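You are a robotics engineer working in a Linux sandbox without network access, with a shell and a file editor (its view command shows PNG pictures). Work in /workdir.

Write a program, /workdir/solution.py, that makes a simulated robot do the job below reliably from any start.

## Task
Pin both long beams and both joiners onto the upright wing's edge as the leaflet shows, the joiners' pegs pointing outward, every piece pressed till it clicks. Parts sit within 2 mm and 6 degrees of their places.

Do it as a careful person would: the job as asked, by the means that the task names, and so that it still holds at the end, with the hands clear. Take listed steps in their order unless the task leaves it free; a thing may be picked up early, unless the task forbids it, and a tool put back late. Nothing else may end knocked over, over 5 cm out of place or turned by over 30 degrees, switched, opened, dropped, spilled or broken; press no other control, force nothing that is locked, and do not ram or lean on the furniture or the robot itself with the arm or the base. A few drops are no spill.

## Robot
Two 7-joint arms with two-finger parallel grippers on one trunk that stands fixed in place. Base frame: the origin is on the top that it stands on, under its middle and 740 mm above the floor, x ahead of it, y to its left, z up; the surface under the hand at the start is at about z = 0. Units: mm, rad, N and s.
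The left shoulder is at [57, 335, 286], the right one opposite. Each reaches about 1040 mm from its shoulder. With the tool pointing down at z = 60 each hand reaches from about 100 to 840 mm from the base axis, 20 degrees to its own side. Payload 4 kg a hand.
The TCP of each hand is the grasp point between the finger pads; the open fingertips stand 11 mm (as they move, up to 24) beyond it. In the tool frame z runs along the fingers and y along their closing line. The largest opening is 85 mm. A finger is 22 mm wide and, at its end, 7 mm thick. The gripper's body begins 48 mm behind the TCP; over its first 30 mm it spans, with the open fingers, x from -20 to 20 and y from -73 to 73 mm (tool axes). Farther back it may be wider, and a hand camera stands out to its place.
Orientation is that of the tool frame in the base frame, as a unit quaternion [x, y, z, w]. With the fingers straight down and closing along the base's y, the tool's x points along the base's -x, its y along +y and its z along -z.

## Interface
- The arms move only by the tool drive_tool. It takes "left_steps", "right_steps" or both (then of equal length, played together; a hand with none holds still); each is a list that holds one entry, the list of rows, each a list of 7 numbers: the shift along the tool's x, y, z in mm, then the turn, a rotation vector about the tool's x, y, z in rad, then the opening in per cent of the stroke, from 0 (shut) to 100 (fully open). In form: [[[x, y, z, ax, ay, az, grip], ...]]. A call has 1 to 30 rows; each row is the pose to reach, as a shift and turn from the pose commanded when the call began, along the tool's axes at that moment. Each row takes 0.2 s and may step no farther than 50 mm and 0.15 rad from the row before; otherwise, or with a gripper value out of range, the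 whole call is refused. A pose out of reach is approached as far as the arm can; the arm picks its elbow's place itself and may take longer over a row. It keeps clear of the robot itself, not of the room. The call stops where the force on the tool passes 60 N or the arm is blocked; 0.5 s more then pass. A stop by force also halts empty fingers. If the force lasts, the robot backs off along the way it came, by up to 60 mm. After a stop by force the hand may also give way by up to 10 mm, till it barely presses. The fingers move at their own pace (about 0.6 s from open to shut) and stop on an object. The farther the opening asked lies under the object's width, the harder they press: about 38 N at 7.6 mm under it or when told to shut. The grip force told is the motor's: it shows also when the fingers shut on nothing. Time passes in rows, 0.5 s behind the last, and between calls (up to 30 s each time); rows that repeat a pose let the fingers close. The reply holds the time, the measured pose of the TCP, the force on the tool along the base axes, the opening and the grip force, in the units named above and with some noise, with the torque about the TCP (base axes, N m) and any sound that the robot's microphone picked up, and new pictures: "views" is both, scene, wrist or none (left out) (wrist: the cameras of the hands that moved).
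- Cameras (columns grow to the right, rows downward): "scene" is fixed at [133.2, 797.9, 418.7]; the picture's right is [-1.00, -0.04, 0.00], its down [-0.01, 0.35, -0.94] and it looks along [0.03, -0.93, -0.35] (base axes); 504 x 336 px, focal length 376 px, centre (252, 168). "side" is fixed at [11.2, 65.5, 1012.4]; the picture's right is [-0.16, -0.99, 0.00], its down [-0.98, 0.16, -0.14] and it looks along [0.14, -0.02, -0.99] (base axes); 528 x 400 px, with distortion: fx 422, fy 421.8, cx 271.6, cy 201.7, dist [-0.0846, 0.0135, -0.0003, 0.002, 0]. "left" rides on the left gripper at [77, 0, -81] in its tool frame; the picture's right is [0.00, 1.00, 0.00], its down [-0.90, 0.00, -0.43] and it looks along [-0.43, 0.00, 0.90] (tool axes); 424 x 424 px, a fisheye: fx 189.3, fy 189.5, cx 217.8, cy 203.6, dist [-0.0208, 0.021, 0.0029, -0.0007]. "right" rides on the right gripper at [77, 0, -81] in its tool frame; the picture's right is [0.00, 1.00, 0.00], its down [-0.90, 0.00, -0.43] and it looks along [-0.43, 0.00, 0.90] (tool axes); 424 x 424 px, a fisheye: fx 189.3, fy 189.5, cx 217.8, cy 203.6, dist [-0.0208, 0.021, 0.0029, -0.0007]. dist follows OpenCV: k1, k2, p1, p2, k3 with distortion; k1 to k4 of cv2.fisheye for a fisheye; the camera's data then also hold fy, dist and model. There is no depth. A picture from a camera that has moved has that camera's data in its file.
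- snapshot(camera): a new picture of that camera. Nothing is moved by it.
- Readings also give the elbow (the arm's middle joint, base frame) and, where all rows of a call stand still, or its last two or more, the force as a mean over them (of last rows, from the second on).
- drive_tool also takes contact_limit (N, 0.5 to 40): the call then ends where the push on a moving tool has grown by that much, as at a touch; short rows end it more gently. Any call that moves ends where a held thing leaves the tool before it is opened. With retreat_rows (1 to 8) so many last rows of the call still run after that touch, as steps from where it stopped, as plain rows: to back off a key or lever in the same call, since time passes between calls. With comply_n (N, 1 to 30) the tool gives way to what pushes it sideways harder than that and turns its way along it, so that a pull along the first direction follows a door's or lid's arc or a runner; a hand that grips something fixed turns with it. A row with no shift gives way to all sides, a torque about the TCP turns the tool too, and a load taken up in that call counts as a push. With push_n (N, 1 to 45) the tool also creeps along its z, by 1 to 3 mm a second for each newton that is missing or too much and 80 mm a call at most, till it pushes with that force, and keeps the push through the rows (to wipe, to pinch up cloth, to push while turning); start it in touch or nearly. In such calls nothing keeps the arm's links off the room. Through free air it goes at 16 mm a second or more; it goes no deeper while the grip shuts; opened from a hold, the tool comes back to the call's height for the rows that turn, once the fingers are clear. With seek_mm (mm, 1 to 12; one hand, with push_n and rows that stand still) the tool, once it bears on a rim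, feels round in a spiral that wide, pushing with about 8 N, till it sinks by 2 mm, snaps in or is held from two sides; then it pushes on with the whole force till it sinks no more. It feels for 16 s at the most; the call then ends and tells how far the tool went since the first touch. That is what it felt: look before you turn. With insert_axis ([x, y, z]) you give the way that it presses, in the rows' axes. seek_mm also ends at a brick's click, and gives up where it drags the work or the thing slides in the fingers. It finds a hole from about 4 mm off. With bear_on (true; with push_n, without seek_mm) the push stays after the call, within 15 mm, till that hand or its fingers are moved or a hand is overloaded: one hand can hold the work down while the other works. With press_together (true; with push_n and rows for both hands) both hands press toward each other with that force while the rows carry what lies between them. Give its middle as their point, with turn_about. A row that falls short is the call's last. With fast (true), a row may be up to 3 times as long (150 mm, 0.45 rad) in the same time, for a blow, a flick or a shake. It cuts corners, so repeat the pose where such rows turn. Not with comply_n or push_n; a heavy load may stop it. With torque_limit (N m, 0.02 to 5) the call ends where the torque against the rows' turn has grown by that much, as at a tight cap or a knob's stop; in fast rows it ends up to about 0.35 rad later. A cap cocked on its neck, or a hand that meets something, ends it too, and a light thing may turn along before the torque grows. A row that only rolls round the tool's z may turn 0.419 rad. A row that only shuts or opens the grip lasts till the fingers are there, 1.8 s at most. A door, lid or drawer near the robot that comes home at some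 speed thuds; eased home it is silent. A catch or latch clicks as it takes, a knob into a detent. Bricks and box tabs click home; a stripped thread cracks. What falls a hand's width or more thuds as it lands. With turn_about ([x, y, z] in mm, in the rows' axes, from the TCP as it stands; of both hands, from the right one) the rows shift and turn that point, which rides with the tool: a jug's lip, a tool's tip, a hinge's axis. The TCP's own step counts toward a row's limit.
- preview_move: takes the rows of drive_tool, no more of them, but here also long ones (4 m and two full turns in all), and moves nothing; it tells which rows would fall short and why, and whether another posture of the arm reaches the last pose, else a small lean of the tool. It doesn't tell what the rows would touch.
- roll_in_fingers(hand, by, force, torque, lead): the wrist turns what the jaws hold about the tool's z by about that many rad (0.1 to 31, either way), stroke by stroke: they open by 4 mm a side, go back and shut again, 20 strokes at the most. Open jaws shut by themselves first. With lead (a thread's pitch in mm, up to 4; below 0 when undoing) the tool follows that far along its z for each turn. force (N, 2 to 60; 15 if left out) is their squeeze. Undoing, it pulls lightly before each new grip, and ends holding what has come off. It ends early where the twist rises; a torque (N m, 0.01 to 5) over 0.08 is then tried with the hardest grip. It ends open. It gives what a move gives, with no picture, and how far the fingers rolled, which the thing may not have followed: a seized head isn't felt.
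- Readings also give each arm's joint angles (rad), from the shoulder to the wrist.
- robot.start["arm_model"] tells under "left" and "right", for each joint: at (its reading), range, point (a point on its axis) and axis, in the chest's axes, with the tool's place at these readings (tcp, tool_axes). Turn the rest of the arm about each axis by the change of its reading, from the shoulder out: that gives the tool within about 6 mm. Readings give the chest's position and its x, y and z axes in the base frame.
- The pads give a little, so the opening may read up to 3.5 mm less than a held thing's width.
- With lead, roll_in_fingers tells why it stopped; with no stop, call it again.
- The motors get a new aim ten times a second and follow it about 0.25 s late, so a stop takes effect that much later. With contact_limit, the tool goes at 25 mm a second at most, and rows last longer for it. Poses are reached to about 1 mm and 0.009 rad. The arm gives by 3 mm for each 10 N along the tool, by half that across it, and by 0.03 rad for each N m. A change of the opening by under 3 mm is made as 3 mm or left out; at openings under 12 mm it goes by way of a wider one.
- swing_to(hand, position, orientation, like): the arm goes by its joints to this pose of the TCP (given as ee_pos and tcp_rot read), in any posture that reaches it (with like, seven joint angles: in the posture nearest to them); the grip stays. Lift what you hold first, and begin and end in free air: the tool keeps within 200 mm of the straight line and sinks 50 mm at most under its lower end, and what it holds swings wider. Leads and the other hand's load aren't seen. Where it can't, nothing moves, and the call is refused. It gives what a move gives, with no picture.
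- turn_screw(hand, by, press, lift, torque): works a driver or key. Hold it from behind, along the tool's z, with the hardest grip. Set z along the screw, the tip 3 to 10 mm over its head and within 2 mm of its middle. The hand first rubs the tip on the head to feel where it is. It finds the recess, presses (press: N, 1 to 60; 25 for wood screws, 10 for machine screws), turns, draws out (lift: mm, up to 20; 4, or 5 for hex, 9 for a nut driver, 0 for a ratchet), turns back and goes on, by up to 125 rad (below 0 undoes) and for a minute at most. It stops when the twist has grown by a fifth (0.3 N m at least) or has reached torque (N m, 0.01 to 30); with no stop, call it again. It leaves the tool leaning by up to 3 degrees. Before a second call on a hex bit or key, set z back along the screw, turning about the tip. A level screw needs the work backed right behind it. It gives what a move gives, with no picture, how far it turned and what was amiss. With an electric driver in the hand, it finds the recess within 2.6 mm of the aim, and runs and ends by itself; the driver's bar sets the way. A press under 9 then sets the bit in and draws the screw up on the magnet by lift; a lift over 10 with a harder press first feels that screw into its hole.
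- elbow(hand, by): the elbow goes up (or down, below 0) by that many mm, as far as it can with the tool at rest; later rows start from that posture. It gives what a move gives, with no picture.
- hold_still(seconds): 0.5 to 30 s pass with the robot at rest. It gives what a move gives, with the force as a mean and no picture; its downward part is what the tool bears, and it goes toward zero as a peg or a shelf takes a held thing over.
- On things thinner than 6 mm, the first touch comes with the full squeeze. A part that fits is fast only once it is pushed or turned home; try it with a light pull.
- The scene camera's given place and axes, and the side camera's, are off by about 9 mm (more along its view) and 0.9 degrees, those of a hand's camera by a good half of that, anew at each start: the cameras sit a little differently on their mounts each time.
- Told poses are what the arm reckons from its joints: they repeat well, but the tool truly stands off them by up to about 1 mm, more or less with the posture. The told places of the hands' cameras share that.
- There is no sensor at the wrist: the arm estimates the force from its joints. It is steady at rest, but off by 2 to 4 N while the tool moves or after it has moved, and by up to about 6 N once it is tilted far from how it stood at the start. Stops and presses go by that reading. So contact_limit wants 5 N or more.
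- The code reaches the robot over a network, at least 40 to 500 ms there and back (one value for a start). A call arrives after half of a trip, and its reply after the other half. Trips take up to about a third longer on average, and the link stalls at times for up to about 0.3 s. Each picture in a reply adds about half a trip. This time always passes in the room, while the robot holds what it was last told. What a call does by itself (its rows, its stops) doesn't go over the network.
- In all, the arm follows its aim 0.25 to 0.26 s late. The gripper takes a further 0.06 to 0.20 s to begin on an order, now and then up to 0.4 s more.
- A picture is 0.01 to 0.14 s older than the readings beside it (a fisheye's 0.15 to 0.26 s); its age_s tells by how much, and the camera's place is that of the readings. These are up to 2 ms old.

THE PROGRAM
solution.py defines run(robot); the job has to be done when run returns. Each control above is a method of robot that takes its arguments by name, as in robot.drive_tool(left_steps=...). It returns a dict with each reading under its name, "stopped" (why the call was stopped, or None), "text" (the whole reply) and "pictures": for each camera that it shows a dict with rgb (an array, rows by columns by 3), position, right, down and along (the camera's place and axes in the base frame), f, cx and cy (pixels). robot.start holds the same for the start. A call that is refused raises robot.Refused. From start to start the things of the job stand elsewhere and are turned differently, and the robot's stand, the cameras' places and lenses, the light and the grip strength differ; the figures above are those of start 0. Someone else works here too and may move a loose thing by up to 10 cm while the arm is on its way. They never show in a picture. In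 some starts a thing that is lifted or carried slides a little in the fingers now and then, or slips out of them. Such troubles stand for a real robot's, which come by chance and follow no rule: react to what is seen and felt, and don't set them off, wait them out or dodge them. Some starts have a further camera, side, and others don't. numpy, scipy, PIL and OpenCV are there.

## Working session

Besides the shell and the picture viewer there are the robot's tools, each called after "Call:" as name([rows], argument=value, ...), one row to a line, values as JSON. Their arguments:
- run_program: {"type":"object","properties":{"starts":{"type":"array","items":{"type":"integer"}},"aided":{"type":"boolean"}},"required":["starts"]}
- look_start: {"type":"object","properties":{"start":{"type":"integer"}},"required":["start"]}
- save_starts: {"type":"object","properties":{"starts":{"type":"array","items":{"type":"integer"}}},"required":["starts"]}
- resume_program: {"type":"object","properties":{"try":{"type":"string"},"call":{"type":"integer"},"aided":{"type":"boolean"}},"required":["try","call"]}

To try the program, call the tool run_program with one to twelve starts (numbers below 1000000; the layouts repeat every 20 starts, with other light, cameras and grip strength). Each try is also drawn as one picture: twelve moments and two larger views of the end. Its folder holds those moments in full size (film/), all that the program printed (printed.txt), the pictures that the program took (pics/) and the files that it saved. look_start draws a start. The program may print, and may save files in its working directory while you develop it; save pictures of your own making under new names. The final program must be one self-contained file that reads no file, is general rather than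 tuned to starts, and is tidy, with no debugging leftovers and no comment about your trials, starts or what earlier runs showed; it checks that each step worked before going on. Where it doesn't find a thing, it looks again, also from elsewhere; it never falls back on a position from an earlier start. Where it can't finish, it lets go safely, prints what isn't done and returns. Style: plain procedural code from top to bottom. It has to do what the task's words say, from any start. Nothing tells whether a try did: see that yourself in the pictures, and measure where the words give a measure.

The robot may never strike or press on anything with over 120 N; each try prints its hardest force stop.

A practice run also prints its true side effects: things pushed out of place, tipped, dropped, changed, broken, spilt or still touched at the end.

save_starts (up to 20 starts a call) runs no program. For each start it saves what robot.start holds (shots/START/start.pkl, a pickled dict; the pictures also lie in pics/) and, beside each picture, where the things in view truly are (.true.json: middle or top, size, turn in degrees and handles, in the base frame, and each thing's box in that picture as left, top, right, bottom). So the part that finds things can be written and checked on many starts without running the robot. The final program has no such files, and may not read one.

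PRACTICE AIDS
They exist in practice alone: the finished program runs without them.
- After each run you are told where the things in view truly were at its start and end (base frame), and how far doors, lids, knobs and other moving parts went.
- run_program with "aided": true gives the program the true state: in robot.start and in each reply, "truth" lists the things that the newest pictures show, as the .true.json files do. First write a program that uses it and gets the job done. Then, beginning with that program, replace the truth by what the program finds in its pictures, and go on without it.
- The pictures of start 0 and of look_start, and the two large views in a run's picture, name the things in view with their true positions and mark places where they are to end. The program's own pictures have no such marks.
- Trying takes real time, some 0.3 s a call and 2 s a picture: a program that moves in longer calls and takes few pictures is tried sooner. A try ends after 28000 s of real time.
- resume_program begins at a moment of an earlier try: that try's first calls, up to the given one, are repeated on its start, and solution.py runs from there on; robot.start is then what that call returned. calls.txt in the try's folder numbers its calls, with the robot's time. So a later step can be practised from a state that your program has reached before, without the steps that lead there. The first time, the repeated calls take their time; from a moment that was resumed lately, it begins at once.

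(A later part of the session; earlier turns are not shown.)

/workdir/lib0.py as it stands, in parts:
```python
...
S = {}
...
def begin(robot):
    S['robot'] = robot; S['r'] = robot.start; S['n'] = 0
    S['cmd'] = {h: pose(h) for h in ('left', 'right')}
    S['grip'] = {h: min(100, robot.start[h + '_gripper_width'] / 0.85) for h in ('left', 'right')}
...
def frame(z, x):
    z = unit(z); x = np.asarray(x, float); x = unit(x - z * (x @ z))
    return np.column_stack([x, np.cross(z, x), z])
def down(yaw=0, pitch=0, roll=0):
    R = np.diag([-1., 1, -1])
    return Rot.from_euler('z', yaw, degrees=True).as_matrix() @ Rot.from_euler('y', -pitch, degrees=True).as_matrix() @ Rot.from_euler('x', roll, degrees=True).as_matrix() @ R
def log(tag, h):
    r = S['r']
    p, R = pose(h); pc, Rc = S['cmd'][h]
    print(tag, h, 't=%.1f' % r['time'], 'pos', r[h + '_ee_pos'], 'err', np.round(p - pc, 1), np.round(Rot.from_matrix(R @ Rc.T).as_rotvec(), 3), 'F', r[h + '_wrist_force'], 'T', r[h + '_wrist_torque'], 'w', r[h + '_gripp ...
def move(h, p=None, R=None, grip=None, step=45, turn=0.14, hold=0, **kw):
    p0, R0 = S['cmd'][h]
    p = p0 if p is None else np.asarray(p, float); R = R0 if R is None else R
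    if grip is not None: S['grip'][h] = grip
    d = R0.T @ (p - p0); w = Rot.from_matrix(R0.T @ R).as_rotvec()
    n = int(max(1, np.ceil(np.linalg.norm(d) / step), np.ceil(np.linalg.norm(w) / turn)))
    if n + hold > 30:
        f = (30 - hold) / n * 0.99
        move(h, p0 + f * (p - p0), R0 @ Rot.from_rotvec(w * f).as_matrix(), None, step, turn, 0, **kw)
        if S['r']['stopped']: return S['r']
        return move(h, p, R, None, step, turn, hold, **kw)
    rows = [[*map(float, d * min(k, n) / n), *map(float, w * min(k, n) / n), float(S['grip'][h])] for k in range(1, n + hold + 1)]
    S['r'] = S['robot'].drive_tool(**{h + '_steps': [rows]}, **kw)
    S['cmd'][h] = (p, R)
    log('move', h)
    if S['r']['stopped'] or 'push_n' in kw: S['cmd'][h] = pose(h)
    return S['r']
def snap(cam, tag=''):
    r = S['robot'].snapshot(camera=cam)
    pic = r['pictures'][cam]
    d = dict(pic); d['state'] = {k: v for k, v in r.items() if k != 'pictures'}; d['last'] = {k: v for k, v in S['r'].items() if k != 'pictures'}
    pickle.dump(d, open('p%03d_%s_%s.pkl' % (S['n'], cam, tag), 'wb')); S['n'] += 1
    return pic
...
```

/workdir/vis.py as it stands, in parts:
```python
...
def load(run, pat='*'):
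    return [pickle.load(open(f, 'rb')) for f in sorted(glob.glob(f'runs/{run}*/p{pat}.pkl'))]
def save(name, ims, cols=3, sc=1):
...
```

View /workdir/tmp/a.png

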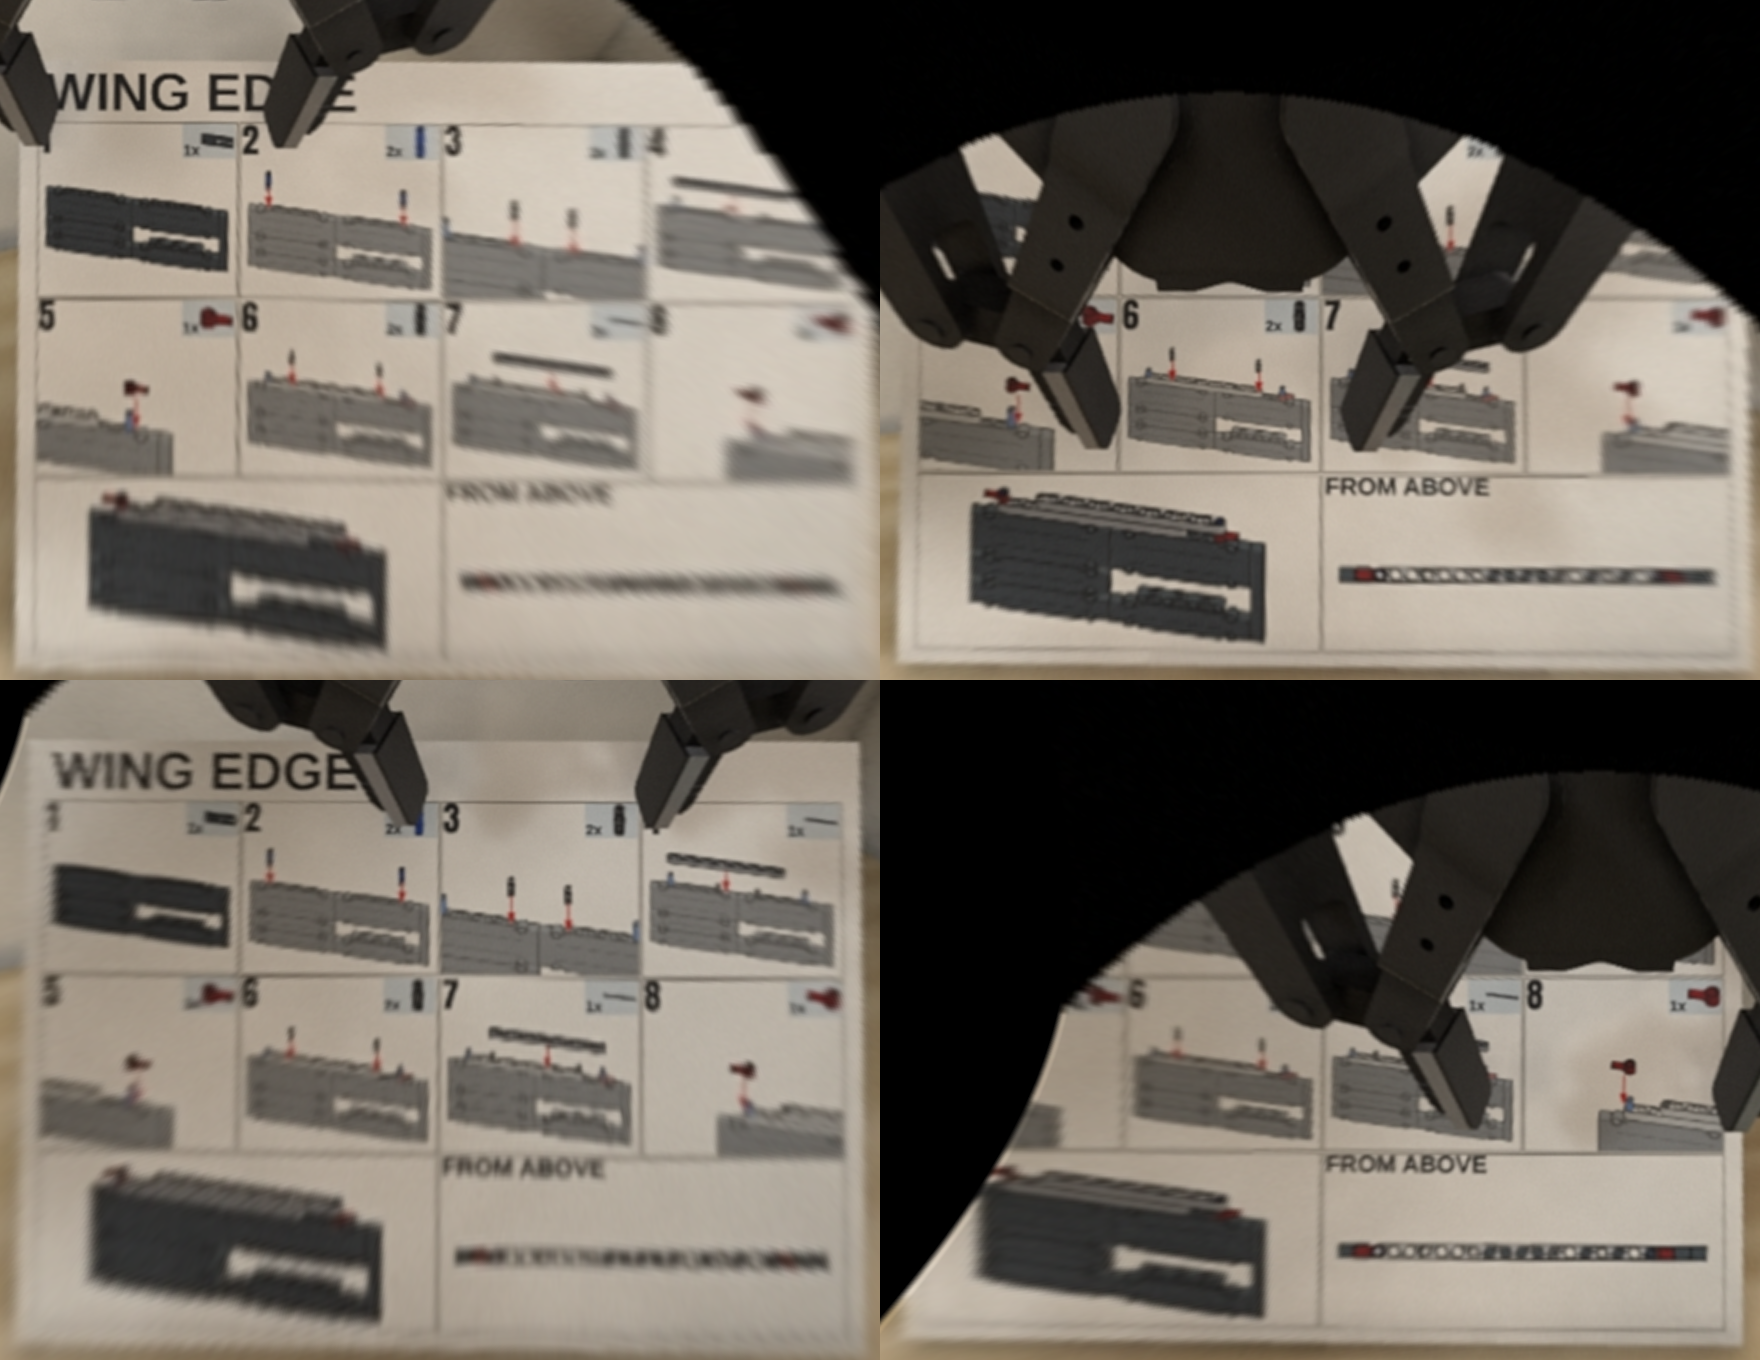

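View /workdir/tmp/b.png

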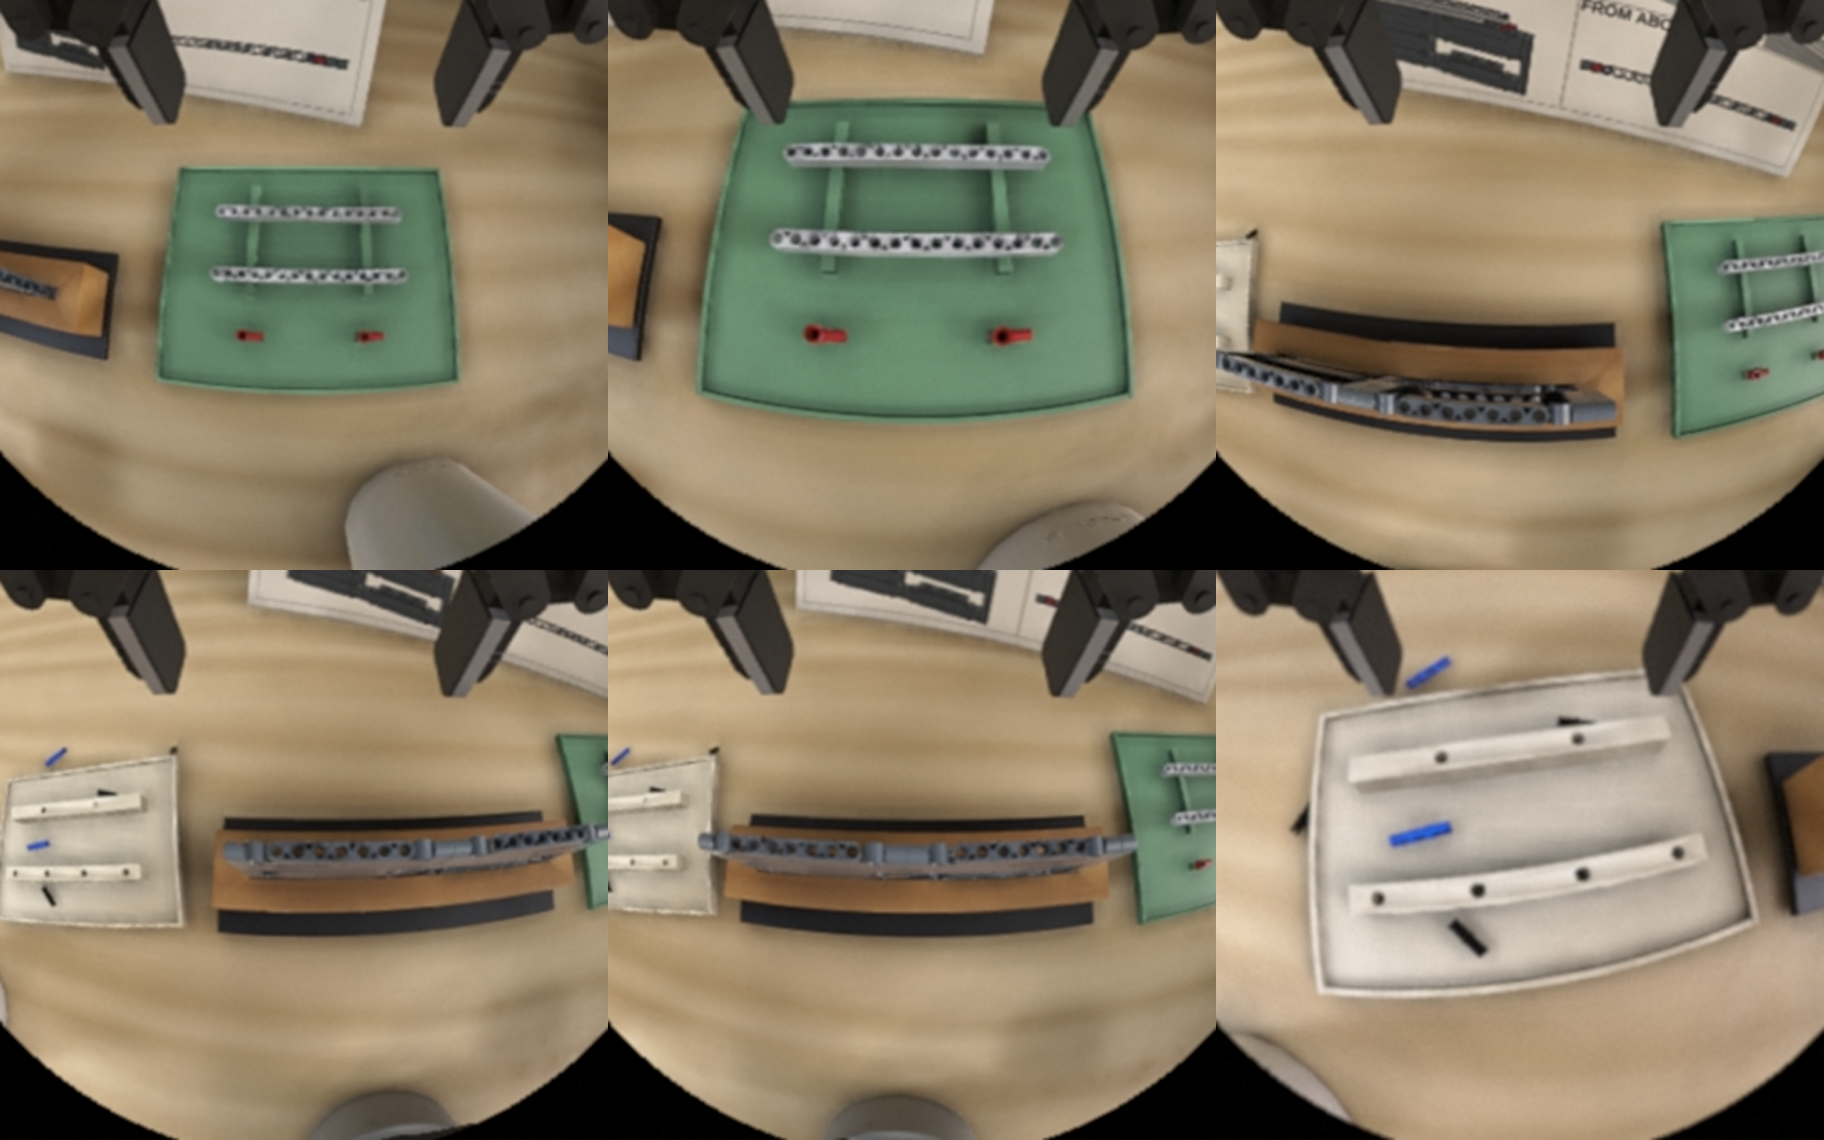

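```bash
cd /workdir; cat > ex2.py <<'EOF'
def run(robot):
    begin(robot)
    o=np.array([464.84,-111.97,144.71]); up=np.array([0.47643129,-0.11878766,0.87115022]); n=np.array([-0.84527334,0.21075031,0.49101659]); u=np.cross(up,n)
    print(u)
    move('left', [330, 400, 350])
    move('right', [330, -100, 330], down(-90))
    a=np.radians(28)
    R=frame(-n*np.cos(a)-up*np.sin(a), up)
    def at(s,v,d=0):
        return o+u*s-up*v+n*(26+d)
    move('right', at(-50,-10,60), R, grip=100)
    for s,v in [(-50,-55),(-20,-55),(20,-55),(50,-55),(80,-55),(120,-55),(150,-55),(180,-55),(150,35),(80,35),(50,35),(20,35),(-20,35),(-50,35),(-80,35),(-150,35),(-150,90),(-100,90),(-50,90),(30,90),(80,90),(130,90),(170,90)]:
        # camera foot point 20 mm above the spot
        off=R@np.array([77,0,-81.]); 
        tip=at(s,v-15+off@up)
        if tip[2]<32: tip=tip+up*(32-tip[2])/up[2]
        move('right', tip, R, hold=1, contact_limit=10) if False else move('right', tip, R, hold=1)
        snap('right','leaf')
    move('right', S['cmd']['right'][0]+n*60+[0,0,100])
    move('right', [300,-200,250], down(-90))
    move('right', [300,-200,250], down(0))
    for y in (-70,-45,-10,25,50):
        move('right', [280, y, 130 if y==-70 else 80], down(), hold=1)
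        if y==-70: move('right', [280, y, 80], down(), hold=1)
        snap('right', 'wing')
    move('right', [280, 25, 200])
    move('right', [280, -300, 250])
EOF
cat lib0.py ex2.py > solution.py
```

```text
(no output)
```

Call:
run_program(starts=[0], aided=true)

```text
start 0: the program ran to its end; ended at 61 s after 65 calls; force stops 0; side effects: none; picture: runs/003_start0/film.png
truly, at the start (base frame, mm): long pin middle [204.0, 258.0, 8.0], turned -167.0 degrees; long pin middle [282.0, 265.0, 3.0], turned 53.0 degrees; short pin middle [167.0, 239.0, 8.0], turned 142.0 degrees; short pin middle [208.0, 314.0, 3.0], turned -134.0 degrees; long beam middle [227.0, -260.0, 16.0], turned -90.0 degrees; long beam middle [267.0, -260.0, 16.0], turned -90.0 degrees; joiner middle [190.0, -226.0, 16.0], turned -90.0 degrees; joiner middle [190.0, -296.0, 16.0], turned -90.0 degrees; wing leaflet middle [485.0, -117.0, 133.0], turned -104.0 degrees; upright wing middle [200.0, -10.0, 58.0], turned -90.0 degrees; slotted holder middle [200.0, -10.0, 19.0], turned -90.0 degrees; pin tray middle [210.0, 221.0, 10.0], turned -81.0 degrees; beam tray middle [230.0, -260.0, 7.0], turned -90.0 degrees
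truly, at the end (base frame, mm): long pin middle [204.0, 258.0, 8.0], turned -167.0 degrees; long pin middle [282.0, 265.0, 3.0], turned 53.0 degrees; short pin middle [286.0, 149.0, 7.0], turned 9.0 degrees; short pin middle [208.0, 314.0, 3.0], turned -134.0 degrees; long beam middle [227.0, -260.0, 16.0], turned -90.0 degrees; long beam middle [267.0, -260.0, 16.0], turned -90.0 degrees; joiner middle [190.0, -226.0, 16.0], turned -90.0 degrees; joiner middle [190.0, -296.0, 16.0], turned -90.0 degrees; beam tray middle [230.0, -260.0, 7.0], turned -90.0 degrees; upright wing middle [200.0, -10.0, 58.0], turned -90.0 degrees; slotted holder middle [200.0, -10.0, 19.0], turned -90.0 degrees; pin tray middle [210.0, 221.0, 10.0], turned -81.0 degrees
.3] [-0.002  0.005 -0.003] F [-1.5, 2.1, -1.7] T [-0.38, -0.06, -0.16] w 85.1 0.1 stop None None
move right t=40.8 pos [381.3, -68.1, 32.3] err [14.3 50.4  0.3] [-0.002  0.005 -0.003] F [-0.6, 1.1, -1.2] T [-0.15, -0.06, -0.09] w 85.1 0.0 stop None None
move right t=42.1 pos [369.3, -116.5, 32.3] err [14.4 50.5  0.3] [-0.002  0.005 -0.003] F [-1.2, 0.8, -0.6] T [-0.17, -0.07, -0.13] w 85.1 0.0 stop None None
move right t=43.5 pos [356.7, -164.6, 33.4] err [13.9 50.9  1.4] [-0.004  0.004 -0.004] F [0.9, 0.6, -1.9] T [-0.09, 0.17, -0.01] w 85.1 0.0 stop None None
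move right t=45.5 pos [352.9, -179.1, 33.2] err [19.8 75.2  1.2] [-0.004  0.006 -0.004] F [-1.1, 0.8, -0.1] T [-0.17, -0.05, 0.02] w 85.1 0.0 stop None None
move right t=47.1 pos [303.3, -165.0, 162.5] err [20.9 76.7  1. ] [-0.003  0.003 -0.001] F [-0.7, 1.4, -2.1] T [-0.24, -0.21, -0.1] w 85.1 0.1 stop None None
move right t=50.5 pos [322.1, -123.2, 250.6] err [22.1 76.8  0.6] [-0.007  0.013 -0.006] F [-1.4, 0.7, -0.6] T [-0.16, -0.23, 0.04] w 85.1 0.1 stop None None
move right t=51.9 pos [321.5, -123.6, 250.3] err [21.5 76.4  0.3] [-0.008  0.008 -1.136] F [-0.9, 0.4, -0.7] T [-0.17, -0.11, 0.13] w 85.1 0.0 stop None None
move right t=52.7 pos [326.0, -118.3, 242.1] err [ 46.  -48.3 112.1] [-0.004 -0.002 -1.145] F [-1.6, 0.4, -0.3] T [-0.27, -0.34, 0.16] w 85.1 0.0 stop None None
move right t=54.0 pos [325.8, -118.7, 192.5] err [ 45.8 -48.7 112.5] [-0.004 -0.002 -1.145] F [-1.3, 0.2, -0.3] T [-0.08, -0.2, 0.06] w 85.1 0.0 stop None None
move right t=54.9 pos [339.2, -111.3, 191.9] err [ 59.2 -66.3 111.9] [-0.006  0.002 -1.146] F [-1.9, 1.4, -0.3] T [-0.2, -0.36, 0.09] w 85.1 0.0 stop None None
move right t=55.9 pos [340.6, -110.3, 191.9] err [  60.6 -100.3  111.9] [-0.004 -0.002 -1.145] F [-2.4, -0.1, -0.6] T [-0.03, -0.43, 0.1] w 85.1 0.1 stop None None
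move right t=56.9 pos [342.0, -108.6, 191.8] err [  62.  -133.6  111.8] [-0.004 -0.002 -1.153] F [-2.0, -0.1, -1.7] T [-0.02, -0.41, 0.08] w 85.1 0.0 stop None None
move right t=57.9 pos [343.1, -107.9, 191.8] err [  63.1 -157.9  111.8] [ 0.    -0.008 -1.153] F [-1.0, -0.9, -0.3] T [0.03, -0.25, 0.08] w 85.1 0.1 stop None None
move right t=59.0 pos [330.1, -112.1, 250.7] err [  50.1 -137.1   50.7] [ 0.    -0.008 -1.162] F [-1.6, -0.6, -1.2] T [-0.04, -0.1, 0.03] w 85.1 0.1 stop None None
move right t=61.2 pos [31.1, -241.6, 298.1] err [-248.9   58.4   48.1] [ 0.008 -0.013 -1.162] F [-0.2, 0.8, -1.3] T [-0.14, 0.05, -0.02] w 85.1 0.1 stop None None
```

```bash
cd /workdir; cut -c1-110 runs/003_start0/printed.txt | head -30; cat > t1.py <<'EOF'
from vis import *
P=load('003','*leaf')
o=np.array([464.84,-111.97,144.71]); up=np.array([0.47643129,-0.11878766,0.87115022]); n=np.array([-0.84527334,0.21075031,0.49101659]); u=np.cross(up,n)
for i,p in enumerate(P):
    d=p['position']-o; print(i,np.round([d@u,-d@up,d@n]))
save('tmp/a.png',[p['rgb'] for p in P[::2]],4)
EOF
python3 t1.py
```

```text
[-2.41921891e-01 -9.70295723e-01 -5.77844994e-11]
move left t=2.5 pos [330.0, 400.6, 350.1] err [0.  0.6 0.1] [-0.004 -0.004 -0.   ] F [0.5, -0.1, 0.2] T [0.2, 
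move right t=5.5 pos [329.7, -100.4, 330.1] err [-0.3 -0.4  0.1] [ 0.    -0.003 -0.003] F [-1.6, -0.1, 0.3] T 
move right t=9.0 pos [409.2, -46.8, 195.5] err [ 0.2 -0.3 -0.1] [-0.001 -0.003 -0.002] F [-2.1, 0.2, -2.5] T [
move right t=10.2 pos [438.0, -53.9, 126.5] err [ 0.2 -0.2  0.4] [-0.001 -0.003 -0.002] F [-1.7, -0.5, -0.7] T
move right t=11.4 pos [430.4, -83.5, 126.1] err [-0.1 -0.7 -0. ] [-0.    -0.003  0.   ] F [-1.3, -0.1, -0.9] T
move right t=12.6 pos [420.0, -121.3, 125.9] err [-0.9  0.3 -0.2] [-0.    -0.003  0.   ] F [-1.2, 0.2, -1.1] T
move right t=13.9 pos [412.8, -150.8, 125.4] err [-0.8 -0.1 -0.7] [ 0.001 -0.001 -0.002] F [-0.5, 0.7, -1.1] T
move right t=15.1 pos [406.1, -179.9, 126.1] err [-0.3 -0.1 -0. ] [-0.    -0.003  0.   ] F [-2.4, 1.6, -0.2] T
move right t=16.2 pos [396.5, -218.7, 125.9] err [-0.2 -0.1 -0.2] [-0.    -0.003  0.   ] F [-0.4, 0.5, -0.3] T
move right t=17.4 pos [396.2, -223.4, 126.3] err [ 6.8 24.4  0.2] [ 0.001 -0.001 -0.002] F [-2.2, 0.4, -1.2] T
move right t=18.3 pos [396.0, -225.8, 126.8] err [13.8 51.1  0.7] [-0.001  0.008 -0.   ] F [-1.6, 0.7, -1.5] T
move right t=26.8 pos [360.4, -185.9, 48.8] err [13.9 51.2  1.1] [-0.005  0.008 -0.008] F [-1.0, 0.0, -1.3] T 
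move right t=28.1 pos [377.4, -117.8, 48.8] err [13.9 51.3  1.1] [-0.007  0.006 -0.002] F [-0.9, 0.7, -1.2] T 
move right t=29.3 pos [384.9, -89.0, 47.9] err [14.2 51.   0.2] [-0.006  0.006 -0.004] F [-2.3, 0.0, -0.5] T [
move right t=30.5 pos [392.2, -60.6, 48.1] err [14.2 50.3  0.4] [-0.004  0.004 -0.004] F [-1.2, -1.0, -1.5] T 
move right t=31.7 pos [401.9, -21.2, 47.2] err [14.2 50.9 -0.5] [-0.007  0.006 -0.002] F [-1.2, -1.1, -0.5] T 
move right t=32.9 pos [409.3, 8.0, 47.4] err [14.4 51.  -0.3] [-0.007  0.006 -0.002] F [-0.8, 0.2, -0.4] T [-0
move right t=34.1 pos [416.8, 36.8, 47.7] err [14.6 50.7  0. ] [-0.007  0.006 -0.002] F [-1.4, 0.4, -1.3] T [-
move right t=35.4 pos [434.2, 104.6, 46.8] err [15.1 50.6 -0.9] [-0.007  0.006 -0.002] F [-2.0, 1.8, -1.5] T [
move right t=36.6 pos [424.9, 106.9, 31.4] err [14.4 50.7 -0.6] [-0.005  0.004 -0.002] F [-0.4, 0.8, -0.7] T [
move right t=38.0 pos [413.5, 58.4, 32.0] err [15.1 50.8  0. ] [-0.002  0.005 -0.003] F [-1.9, 0.7, -2.6] T [-
move right t=39.4 pos [401.5, 9.6, 32.3] err [15.2 50.5  0.3] [-0.002  0.005 -0.003] F [-1.5, 2.1, -1.7] T [-0
move right t=40.8 pos [381.3, -68.1, 32.3] err [14.3 50.4  0.3] [-0.002  0.005 -0.003] F [-0.6, 1.1, -1.2] T [
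move right t=42.1 pos [369.3, -116.5, 32.3] err [14.4 50.5  0.3] [-0.002  0.005 -0.003] F [-1.2, 0.8, -0.6] T 
move right t=43.5 pos [356.7, -164.6, 33.4] err [13.9 50.9  1.4] [-0.004  0.004 -0.004] F [0.9, 0.6, -1.9] T [
move right t=45.5 pos [352.9, -179.1, 33.2] err [19.8 75.2  1.2] [-0.004  0.006 -0.004] F [-1.1, 0.8, -0.1] T 
move right t=47.1 pos [303.3, -165.0, 162.5] err [20.9 76.7  1. ] [-0.003  0.003 -0.001] F [-0.7, 1.4, -2.1] T
move right t=50.5 pos [322.1, -123.2, 250.6] err [22.1 76.8  0.6] [-0.007  0.013 -0.006] F [-1.4, 0.7, -0.6] T
move right t=51.9 pos [321.5, -123.6, 250.3] err [21.5 76.4  0.3] [-0.008  0.008 -1.136] F [-0.9, 0.4, -0.7] T
0 [-51. -70.  62.]
1 [-20. -70.  62.]
2 [ 19. -69.  63.]
3 [ 49. -69.  62.]
4 [ 79. -70.  62.]
5 [119. -70.  62.]
6 [124. -70.  62.]
7 [126. -72.  60.]
8 [95. 19. 60.]
9 [25. 18. 61.]
10 [-4. 19. 60.]
11 [-34.  19.  59.]
12 [-74.  19.  59.]
13 [-105.   19.   59.]
14 [-134.   19.   59.]
15 [-204.   19.   58.]
16 [-204.   38.   59.]
17 [-155.   37.   59.]
18 [-104.   36.   59.]
19 [-24.  36.  60.]
20 [26. 37. 60.]
21 [76. 36. 61.]
22 [90. 37. 61.]
```

View /workdir/tmp/a.png

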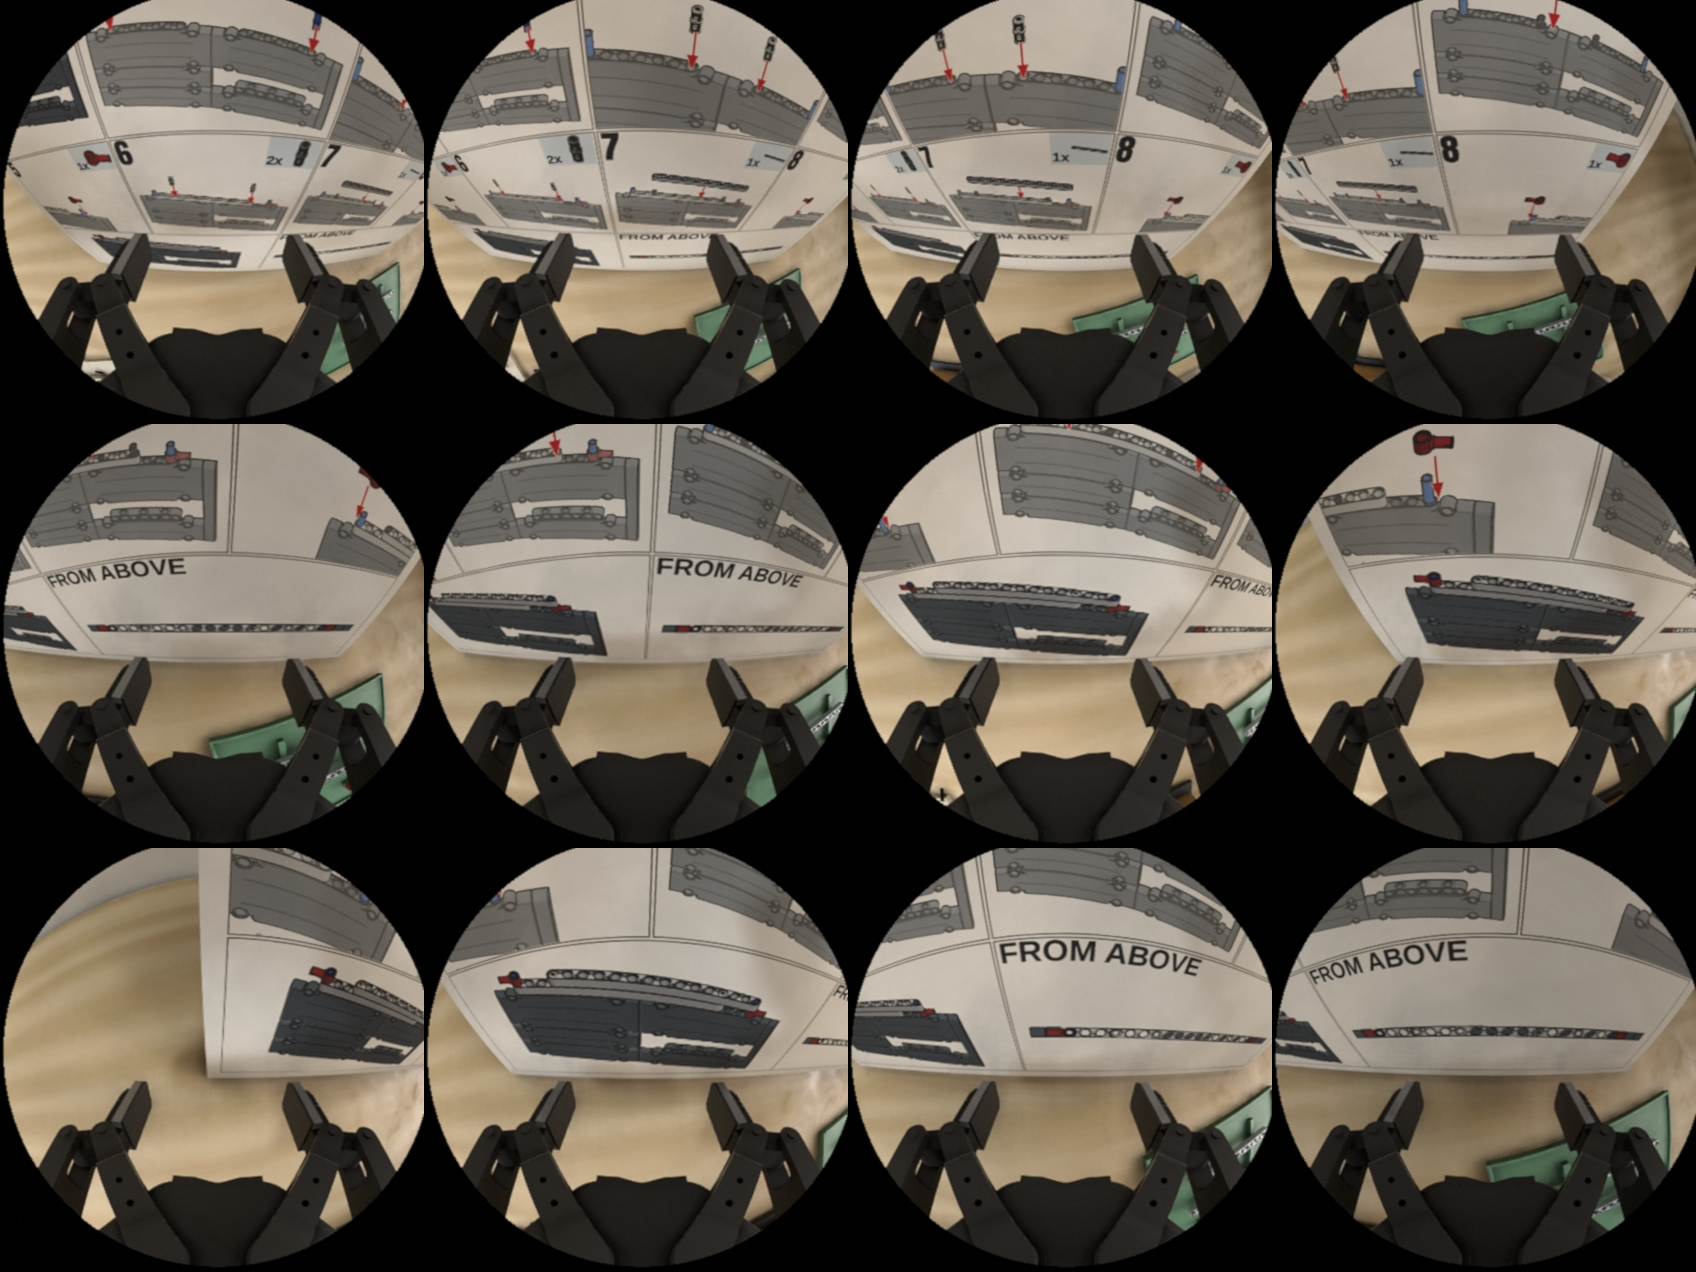

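```bash
cd /workdir; cat > kin.py <<'EOF'
import numpy as np
from scipy.spatial.transform import Rotation as Rot
def rodrigues(w):
    t = np.sqrt(w @ w)
    if t < 1e-12: return np.eye(3)
    x, y, z = w / t
    K = np.array([[0, -z, y], [z, 0, -x], [-y, x, 0]])
    return np.eye(3) + np.sin(t) * K + (1 - np.cos(t)) * K @ K
def arm_of(start, h):
    m = start['arm_model'][h]
    C = np.array(start['chest axes']).T; c = np.array(start['chest position'])
    ax = np.array(m['axis']) @ C.T
    return dict(at=np.array(m['at']), lim=np.array(m['range']), point=np.array(m['point']) @ C.T + c,
                axis=ax / np.linalg.norm(ax, axis=1)[:, None], tcp=C @ m['tcp'] + c,
                R=Rot.from_matrix(C @ np.array(m['tool_axes']).T).as_matrix())
def fk(a, q):
    R = np.eye(3); t = np.zeros(3); pts = []; axs = []
    for i in range(7):
        pts.append(R @ a['point'][i] + t); axs.append(R @ a['axis'][i])
        J = rodrigues(a['axis'][i] * (q[i] - a['at'][i]))
        t = t + R @ (a['point'][i] - J @ a['point'][i]); R = R @ J
    return R @ a['tcp'] + t, R @ a['R'], np.array(pts), np.array(axs)
EOF
python3 -c "
from kin import *
from vis import *
np.set_printoptions(precision=3,suppress=True,linewidth=150)
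s=pickle.load(open('shots/0/start.pkl','rb'))
for p in load('002')+load('003')[::3]:
  st=p['state']
  if 'right_joint angles' not in st: print(st.keys()); st=p['last']
  h='right'
  a=arm_of(s,h); P,R,pts,ax=fk(a,st[h+'_joint angles'])
  print(P-st[h+'_ee_pos'],Rot.from_matrix(R@Rot.from_quat(st[h+'_tcp_rot']).as_matrix().T).as_rotvec(),st[h+'_joint angles'], pts[3]-st[h+'_elbow'])
for h in ('left','right'):
  P,R,pts,ax=fk(arm_of(s,h),np.zeros(7));print(P,R,pts,ax,sep='\n')
print(p['state']['text'])
" | awk 'NR%2==0 || NR>33'
```

```text
[-0.161  0.128 -0.303] [-0.001  0.001  0.001] [0.602, -0.019, -0.271, 1.805, -0.002, 1.351, 2.272] [ 0.409 -0.237  0.41 ]
[-0.677  0.753 -0.309] [-0.001  0.002  0.002] [0.686, 0.583, -0.122, 1.229, 0.312, 1.211, 2.021] [ 0.281  0.307 -0.519]
[ 0.144  0.222 -0.221] [-0.    -0.     0.001] [0.752, 0.585, -0.119, 1.452, 0.356, 1.012, 1.873] [-0.169  0.304  0.008]
[0.101 0.083 0.164] [ 0.001  0.001 -0.   ] [0.827, 0.623, -0.103, 1.597, 0.403, 0.855, 1.731] [-0.056 -0.205 -0.206]
[ 0.182  0.268 -0.533] [-0.001  0.002 -0.   ] [0.738, 0.469, -0.077, 1.894, 0.419, 0.689, 1.777] [ 0.01  -0.369  0.241]
[ 0.282  0.437 -0.228] [0.001 0.001 0.001] [0.628, 0.419, -0.124, 1.738, 0.354, 0.869, 1.944] [ 0.139 -0.283 -0.627]
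[ 0.032  0.284 -0.301] [-0.001 -0.     0.002] [0.538, 0.405, -0.147, 1.527, 0.304, 1.07, 2.101] [ 0.535 -0.209  0.078]
[-0.162  0.38  -0.051] [-0.     0.001  0.   ] [0.405, 0.255, -0.11, 1.74, 0.251, 0.967, 2.262] [ 0.175 -0.494  0.11 ]
[-0.087 -0.14  -0.15 ] [-0.001  0.     0.001] [0.483, 0.276, -0.115, 1.962, 0.335, 0.754, 2.077] [-0.348  0.26  -0.284]
[ 0.453 -0.049 -0.189] [-0.001  0.001  0.002] [0.593, 0.339, -0.084, 2.124, 0.454, 0.564, 1.855] [ 0.743  0.478 -0.324]
[ 0.405 -0.04   0.168] [-0.001  0.001 -0.001] [0.367, 0.215, -0.08, 2.323, 0.445, 0.436, 2.061] [ 0.376  0.018 -0.142]
[-0.049  0.122 -0.222] [0.    0.002 0.   ] [0.232, 0.148, -0.138, 2.136, 0.279, 0.661, 2.325] [-0.098 -0.211  0.061]
[ 0.135  0.217 -0.654] [ 0.     0.003 -0.   ] [0.164, 0.133, -0.134, 1.899, 0.195, 0.894, 2.494] [ 0.214 -0.376 -0.273]
[-0.497  0.142 -0.055] [0.    0.002 0.003] [0.161, 0.045, -0.18, 2.431, 0.016, 0.667, 2.787] [0.545 0.44  0.249]
[ 0.09   0.229 -0.045] [0.002 0.    0.   ] [-0.571, 0.941, -1.501, 2.529, 1.218, 1.03, 1.302] [-0.023 -0.197 -0.257]
[ 0.385  0.25  -0.029] [ 0.001 -0.001 -0.001] [-0.571, 0.935, -1.503, 2.534, 1.216, 1.026, 1.297] [-0.313 -0.284 -0.243]
[-0.579  0.692 -0.367] [0.001 0.001 0.003] [-0.038, 0.81, -1.414, 2.005, 0.885, 1.169, 1.381] [ 0.977  0.048 -0.74 ]
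dict_keys(['stopped', 'text', 'taken', 'truth'])
[ 0.728  0.332 -0.052] [ 0.001 -0.    -0.001] [0.141, 0.857, -1.349, 1.862, 0.901, 1.216, 1.34] [ 0.592 -0.099  0.162]
dict_keys(['stopped', 'text', 'taken', 'truth'])
[ 0.06   0.053 -0.152] [ 0.001  0.    -0.001] [0.309, 0.901, -1.279, 1.698, 0.902, 1.265, 1.34] [-0.1   -0.155 -0.107]
dict_keys(['stopped', 'text', 'taken', 'truth'])
[-0.189  0.076 -0.419] [0.    0.001 0.003] [0.367, 0.866, -1.299, 1.785, 0.89, 1.227, 1.21] [ 0.213  0.438 -0.034]
dict_keys(['stopped', 'text', 'taken', 'truth'])
[ 0.56  -0.093  0.01 ] [-0.    -0.003  0.002] [0.201, 0.801, -1.361, 1.953, 0.871, 1.161, 1.22] [0.044 0.359 0.008]
dict_keys(['stopped', 'text', 'taken', 'truth'])
[ 0.488 -0.421 -0.11 ] [-0.001 -0.002  0.001] [0.01, 0.766, -1.459, 2.1, 0.866, 1.126, 1.241] [ 0.312 -0.061  0.315]
dict_keys(['stopped', 'text', 'taken', 'truth'])
[ 0.203 -0.041  0.005] [-0.001 -0.001 -0.001] [-0.899, 0.855, -2.073, 1.812, 0.735, 1.775, 1.946] [-0.121  0.177  0.107]
dict_keys(['stopped', 'text', 'taken', 'truth'])
[ 0.203 -0.041  0.005] [-0.001 -0.003 -0.001] [-0.899, 0.855, -2.073, 1.812, 0.735, 1.775, 1.946] [-0.121  0.177  0.107]
dict_keys(['stopped', 'text', 'taken', 'truth'])
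[ 0.203 -0.041  0.005] [-0.001 -0.003 -0.001] [-0.899, 0.855, -2.073, 1.812, 0.735, 1.775, 1.946] [-0.121  0.177  0.107]
dict_keys(['stopped', 'text', 'taken', 'truth'])
[-0.089 -0.617 -0.394] [ 0.     0.001 -0.001] [1.408, 0.581, 0.614, 2.053, 0.522, 0.405, -1.625] [ 0.342 -0.299 -0.496]
dict_keys(['stopped', 'text', 'taken', 'truth'])
[-0.061 -0.3    0.205] [-0.001 -0.001 -0.   ] [1.496, 0.504, 0.862, 2.347, 0.668, 0.161, -1.655] [0.244 0.42  0.002]
dict_keys(['stopped', 'text', 'taken', 'truth'])
[0.436 0.181 0.166] [-0.001 -0.001  0.001] [1.529, 0.494, 1.129, 2.536, 0.766, -0.068, -1.569] [ 0.524 -0.047 -0.381]
dict_keys(['stopped', 'text', 'taken', 'truth'])
[-0.115  0.613  0.019] [ 0.001 -0.001  0.001] [0.22, 1.255, -1.333, 2.325, -1.44, -1.712, 0.38] [0.069 0.025 0.345]
dict_keys(['stopped', 'text', 'taken', 'truth'])
[ 0.537 -0.027  0.151] [ 0.001 -0.001 -0.002] [0.353, 1.285, -1.312, 2.012, -1.429, -1.702, 0.562] [-0.251 -0.259 -0.588]
dict_keys(['stopped', 'text', 'taken', 'truth'])
[ 0.86  -0.555  0.561] [-0.    -0.001 -0.003] [0.553, 1.337, -1.279, 1.553, -1.405, -1.681, 0.822] [0.561 0.092 0.294]
dict_keys(['stopped', 'text', 'taken', 'truth'])
[ 0.282  0.219 -0.169] [-0.001  0.001  0.   ] [0.417, 1.323, -1.285, 1.923, -1.403, -1.695, 0.581] [ 0.785 -0.217 -0.095]
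dict_keys(['stopped', 'text', 'taken', 'truth'])
[ 0.397 -0.329  0.168] [ 0.001  0.001 -0.   ] [0.216, 1.237, -1.241, 2.491, -1.401, -1.662, 0.209] [ 0.64  -0.42   0.334]
dict_keys(['stopped', 'text', 'taken', 'truth'])
[0.358 0.189 0.086] [-0.001 -0.002  0.   ] [-0.014, 1.426, -2.162, 1.948, -1.965, -2.051, 3.061] [0.683 0.146 0.711]
dict_keys(['stopped', 'text', 'taken', 'truth'])
[-0.166  0.426  0.173] [ 0.001 -0.001 -0.001] [-0.009, 1.422, -2.154, 1.941, -1.951, -2.049, 3.061] [0.311 0.168 0.601]
[  59.974  328.684 1330.413]
[[-1.     0.001  0.   ]
 [-0.001 -1.     0.   ]
 [ 0.     0.     1.   ]]
[[  59.868  330.024  157.4  ]
 [  59.885  335.348  285.7  ]
 [  59.879  341.806  496.075]
 [  59.889  335.364  706.529]
 [  59.878  329.034  914.959]
 [  59.939  328.887 1020.913]
 [  59.941  328.692 1188.313]]
[[ 0.  0. -1.]
 [-0.  1.  0.]
 [ 0. -0.  1.]
 [-0.  1.  0.]
 [ 0.  0.  1.]
 [-0.  1. -0.]
 [ 0.  0.  1.]]
[  60.109 -328.63  1330.407]
[[-1.     0.001 -0.   ]
 [-0.001 -1.     0.   ]
 [-0.     0.     1.   ]]
[[  60.132 -329.976  157.4  ]
 [  60.187 -335.329  285.7  ]
 [  60.108 -341.742  496.11 ]
 [  60.099 -335.38   706.519]
 [  60.092 -328.995  914.977]
 [  60.132 -328.812 1020.907]
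 [  60.153 -328.633 1188.307]]
[[ 0.  0.  1.]
 [-0.  1.  0.]
 [-0. -0. -1.]
 [-0.  1. -0.]
 [ 0.  0. -1.]
 [-0.  1. -0.]
 [ 0. -0. -1.]]
taken
```

```bash
cd /workdir; cat >> kin.py <<'EOF'
def rotvec(R):
    w = np.array([R[2, 1] - R[1, 2], R[0, 2] - R[2, 0], R[1, 0] - R[0, 1]]) / 2
    s = np.sqrt(w @ w); c = (np.trace(R) - 1) / 2
    if s < 1e-6: return w if c > 0 else Rot.from_matrix(R).as_rotvec()
    return w * np.arctan2(s, c) / s
def ik(a, p, R, q, free=(0, 1, 3, 4, 5, 6), n=40):
    q = np.array(q, float); free = list(free)
    for _ in range(n):
        P, Q, pts, ax = fk(a, q)
        e = np.r_[(p - P) / 300, rotvec(R @ Q.T)]
        if e @ e < 1e-7: return (q + np.pi) % (2 * np.pi) - np.pi
        J = np.vstack([np.cross(ax, P - pts).T / 300, ax.T])[:, free]
        d = J.T @ np.linalg.solve(J @ J.T + (1e-4 + 0.02 * e @ e) * np.eye(6), e)
        q[free] += d * min(1, 0.6 / np.abs(d).max())
    return None
def margin(a, q):
    return min((q - a['lim'][:, 0]).min(), (a['lim'][:, 1] - q).min())
def postures(a, p, R):
    side = np.sign(a['point'][0][1])
    w = p - R[:, 2] * 309 - a['point'][1]
    az = -side * np.arctan2(w[1], w[0])
    out = []
    for q6 in (1.0, -1.0):
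        q = None
        for s in (1, -1):
            seed = np.array([az, 0.5, 0, 1.7, 0, q6, 0])
            for k in range(0 if s == 1 else 1, 8):
                seed[2] = s * k * 0.3
                q = ik(a, p, R, seed)
                if q is None: continue
                seed = q.copy()
                if margin(a, q) > 0.02: out.append(q)
    return out
EOF
cat >> lib0.py <<'EOF'
def joints(h): return np.array(S['r'][h + '_joint angles'])
def best(h, p, R):
    a = arm_of(S['robot'].start, h)
    qs = postures(a, np.asarray(p, float), R)
    if not qs: return None
    return min(qs, key=lambda q: 0.3 / (margin(a, q) + 0.1) + 0.3 * abs(q[2]) + 0.1 * np.abs(q - joints(h)).sum())
def swing(h, p, R, q=None):
    if q is None: q = best(h, p, R)
    kw = {} if q is None else {'like': [float(v) for v in q]}
    S['r'] = S['robot'].swing_to(hand=h, position=[float(v) for v in p], orientation=[float(v) for v in Rot.from_matrix(R).as_quat()], **kw)
    S['cmd'][h] = (np.array(p, float), R)
    log('swing', h); print('   ', None if q is None else np.round(q, 2), joints(h))
EOF
sed -i "s/    if S\['r'\]\['stopped'\] or 'push_n' in kw: S\['cmd'\]\[h\] = pose(h)/    if S['r']['stopped'] or 'push_n' in kw or np.linalg.norm(pose(h)[0]-p)>4: S['cmd'][h] = pose(h); print('   RESYNC', [l for l in S['r']['text'].split('\\\\n') if not l.startswith(('left_','right_','chest','time'))])/" lib0.py; grep -n RESYNC lib0.py
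cat > ex2.py <<'EOF'
def run(robot):
    begin(robot)
    o=np.array([464.84,-111.97,144.71]); up=np.array([0.47643129,-0.11878766,0.87115022]); n=np.array([-0.84527334,0.21075031,0.49101659]); u=np.cross(up,n)
    move('right', [330, -400, 380])
    a=np.radians(25)
    R=frame(-n*np.cos(a)-up*np.sin(a), up)
    def at(s,v,d=0):
        return o+u*s-up*v+n*(22+d)
    off=R@np.array([77,0,-81.])
    swing('left', at(-50,-10,120), R)
    for s,v in [(-80,-95),(-50,-95),(-20,-95),(20,-95),(50,-95),(80,-95),(120,-95),(150,-95),(180,-95),(150,0),(80,-5),(50,-5),(20,-5),(-20,-5),(-50,-5),(-80,-5),(-150,0)]:
        move('left', at(s,v+off@up), R, hold=1)
        snap('left','leaf')
    move('left', S['cmd']['left'][0]+n*60+[0,0,150])
    swing('left', [330,330,330], down())
    swing('right', [300,-50,250], down())
    move('right', [280, -70, 130])
    for y in (-70,-45,-10,25,50):
        move('right', [280, y, 80], down(), hold=1)
        snap('right', 'wing')
    move('right', [280, 25, 200])
    swing('right', [330,-330,330], down())
    swing('left', [300,0,250], down(180))
    move('left', [300, 0, 80], down(180), hold=1) if False else None
    move('left', [245, 0, 150], down(180,20), hold=1)
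    snap('left', 'wingside')
    move('left', [225, -20, 125], down(180,30), hold=1)
    snap('left', 'wingside')
EOF
cat kin.py lib0.py ex2.py > solution.py
```

```text
39:    if S['r']['stopped'] or 'push_n' in kw or np.linalg.norm(pose(h)[0]-p)>4: S['cmd'][h] = pose(h); print('   RESYNC', [l for l in S['r']['text'].split('\n') if not l.startswith(('left_','right_','chest','time'))])
```

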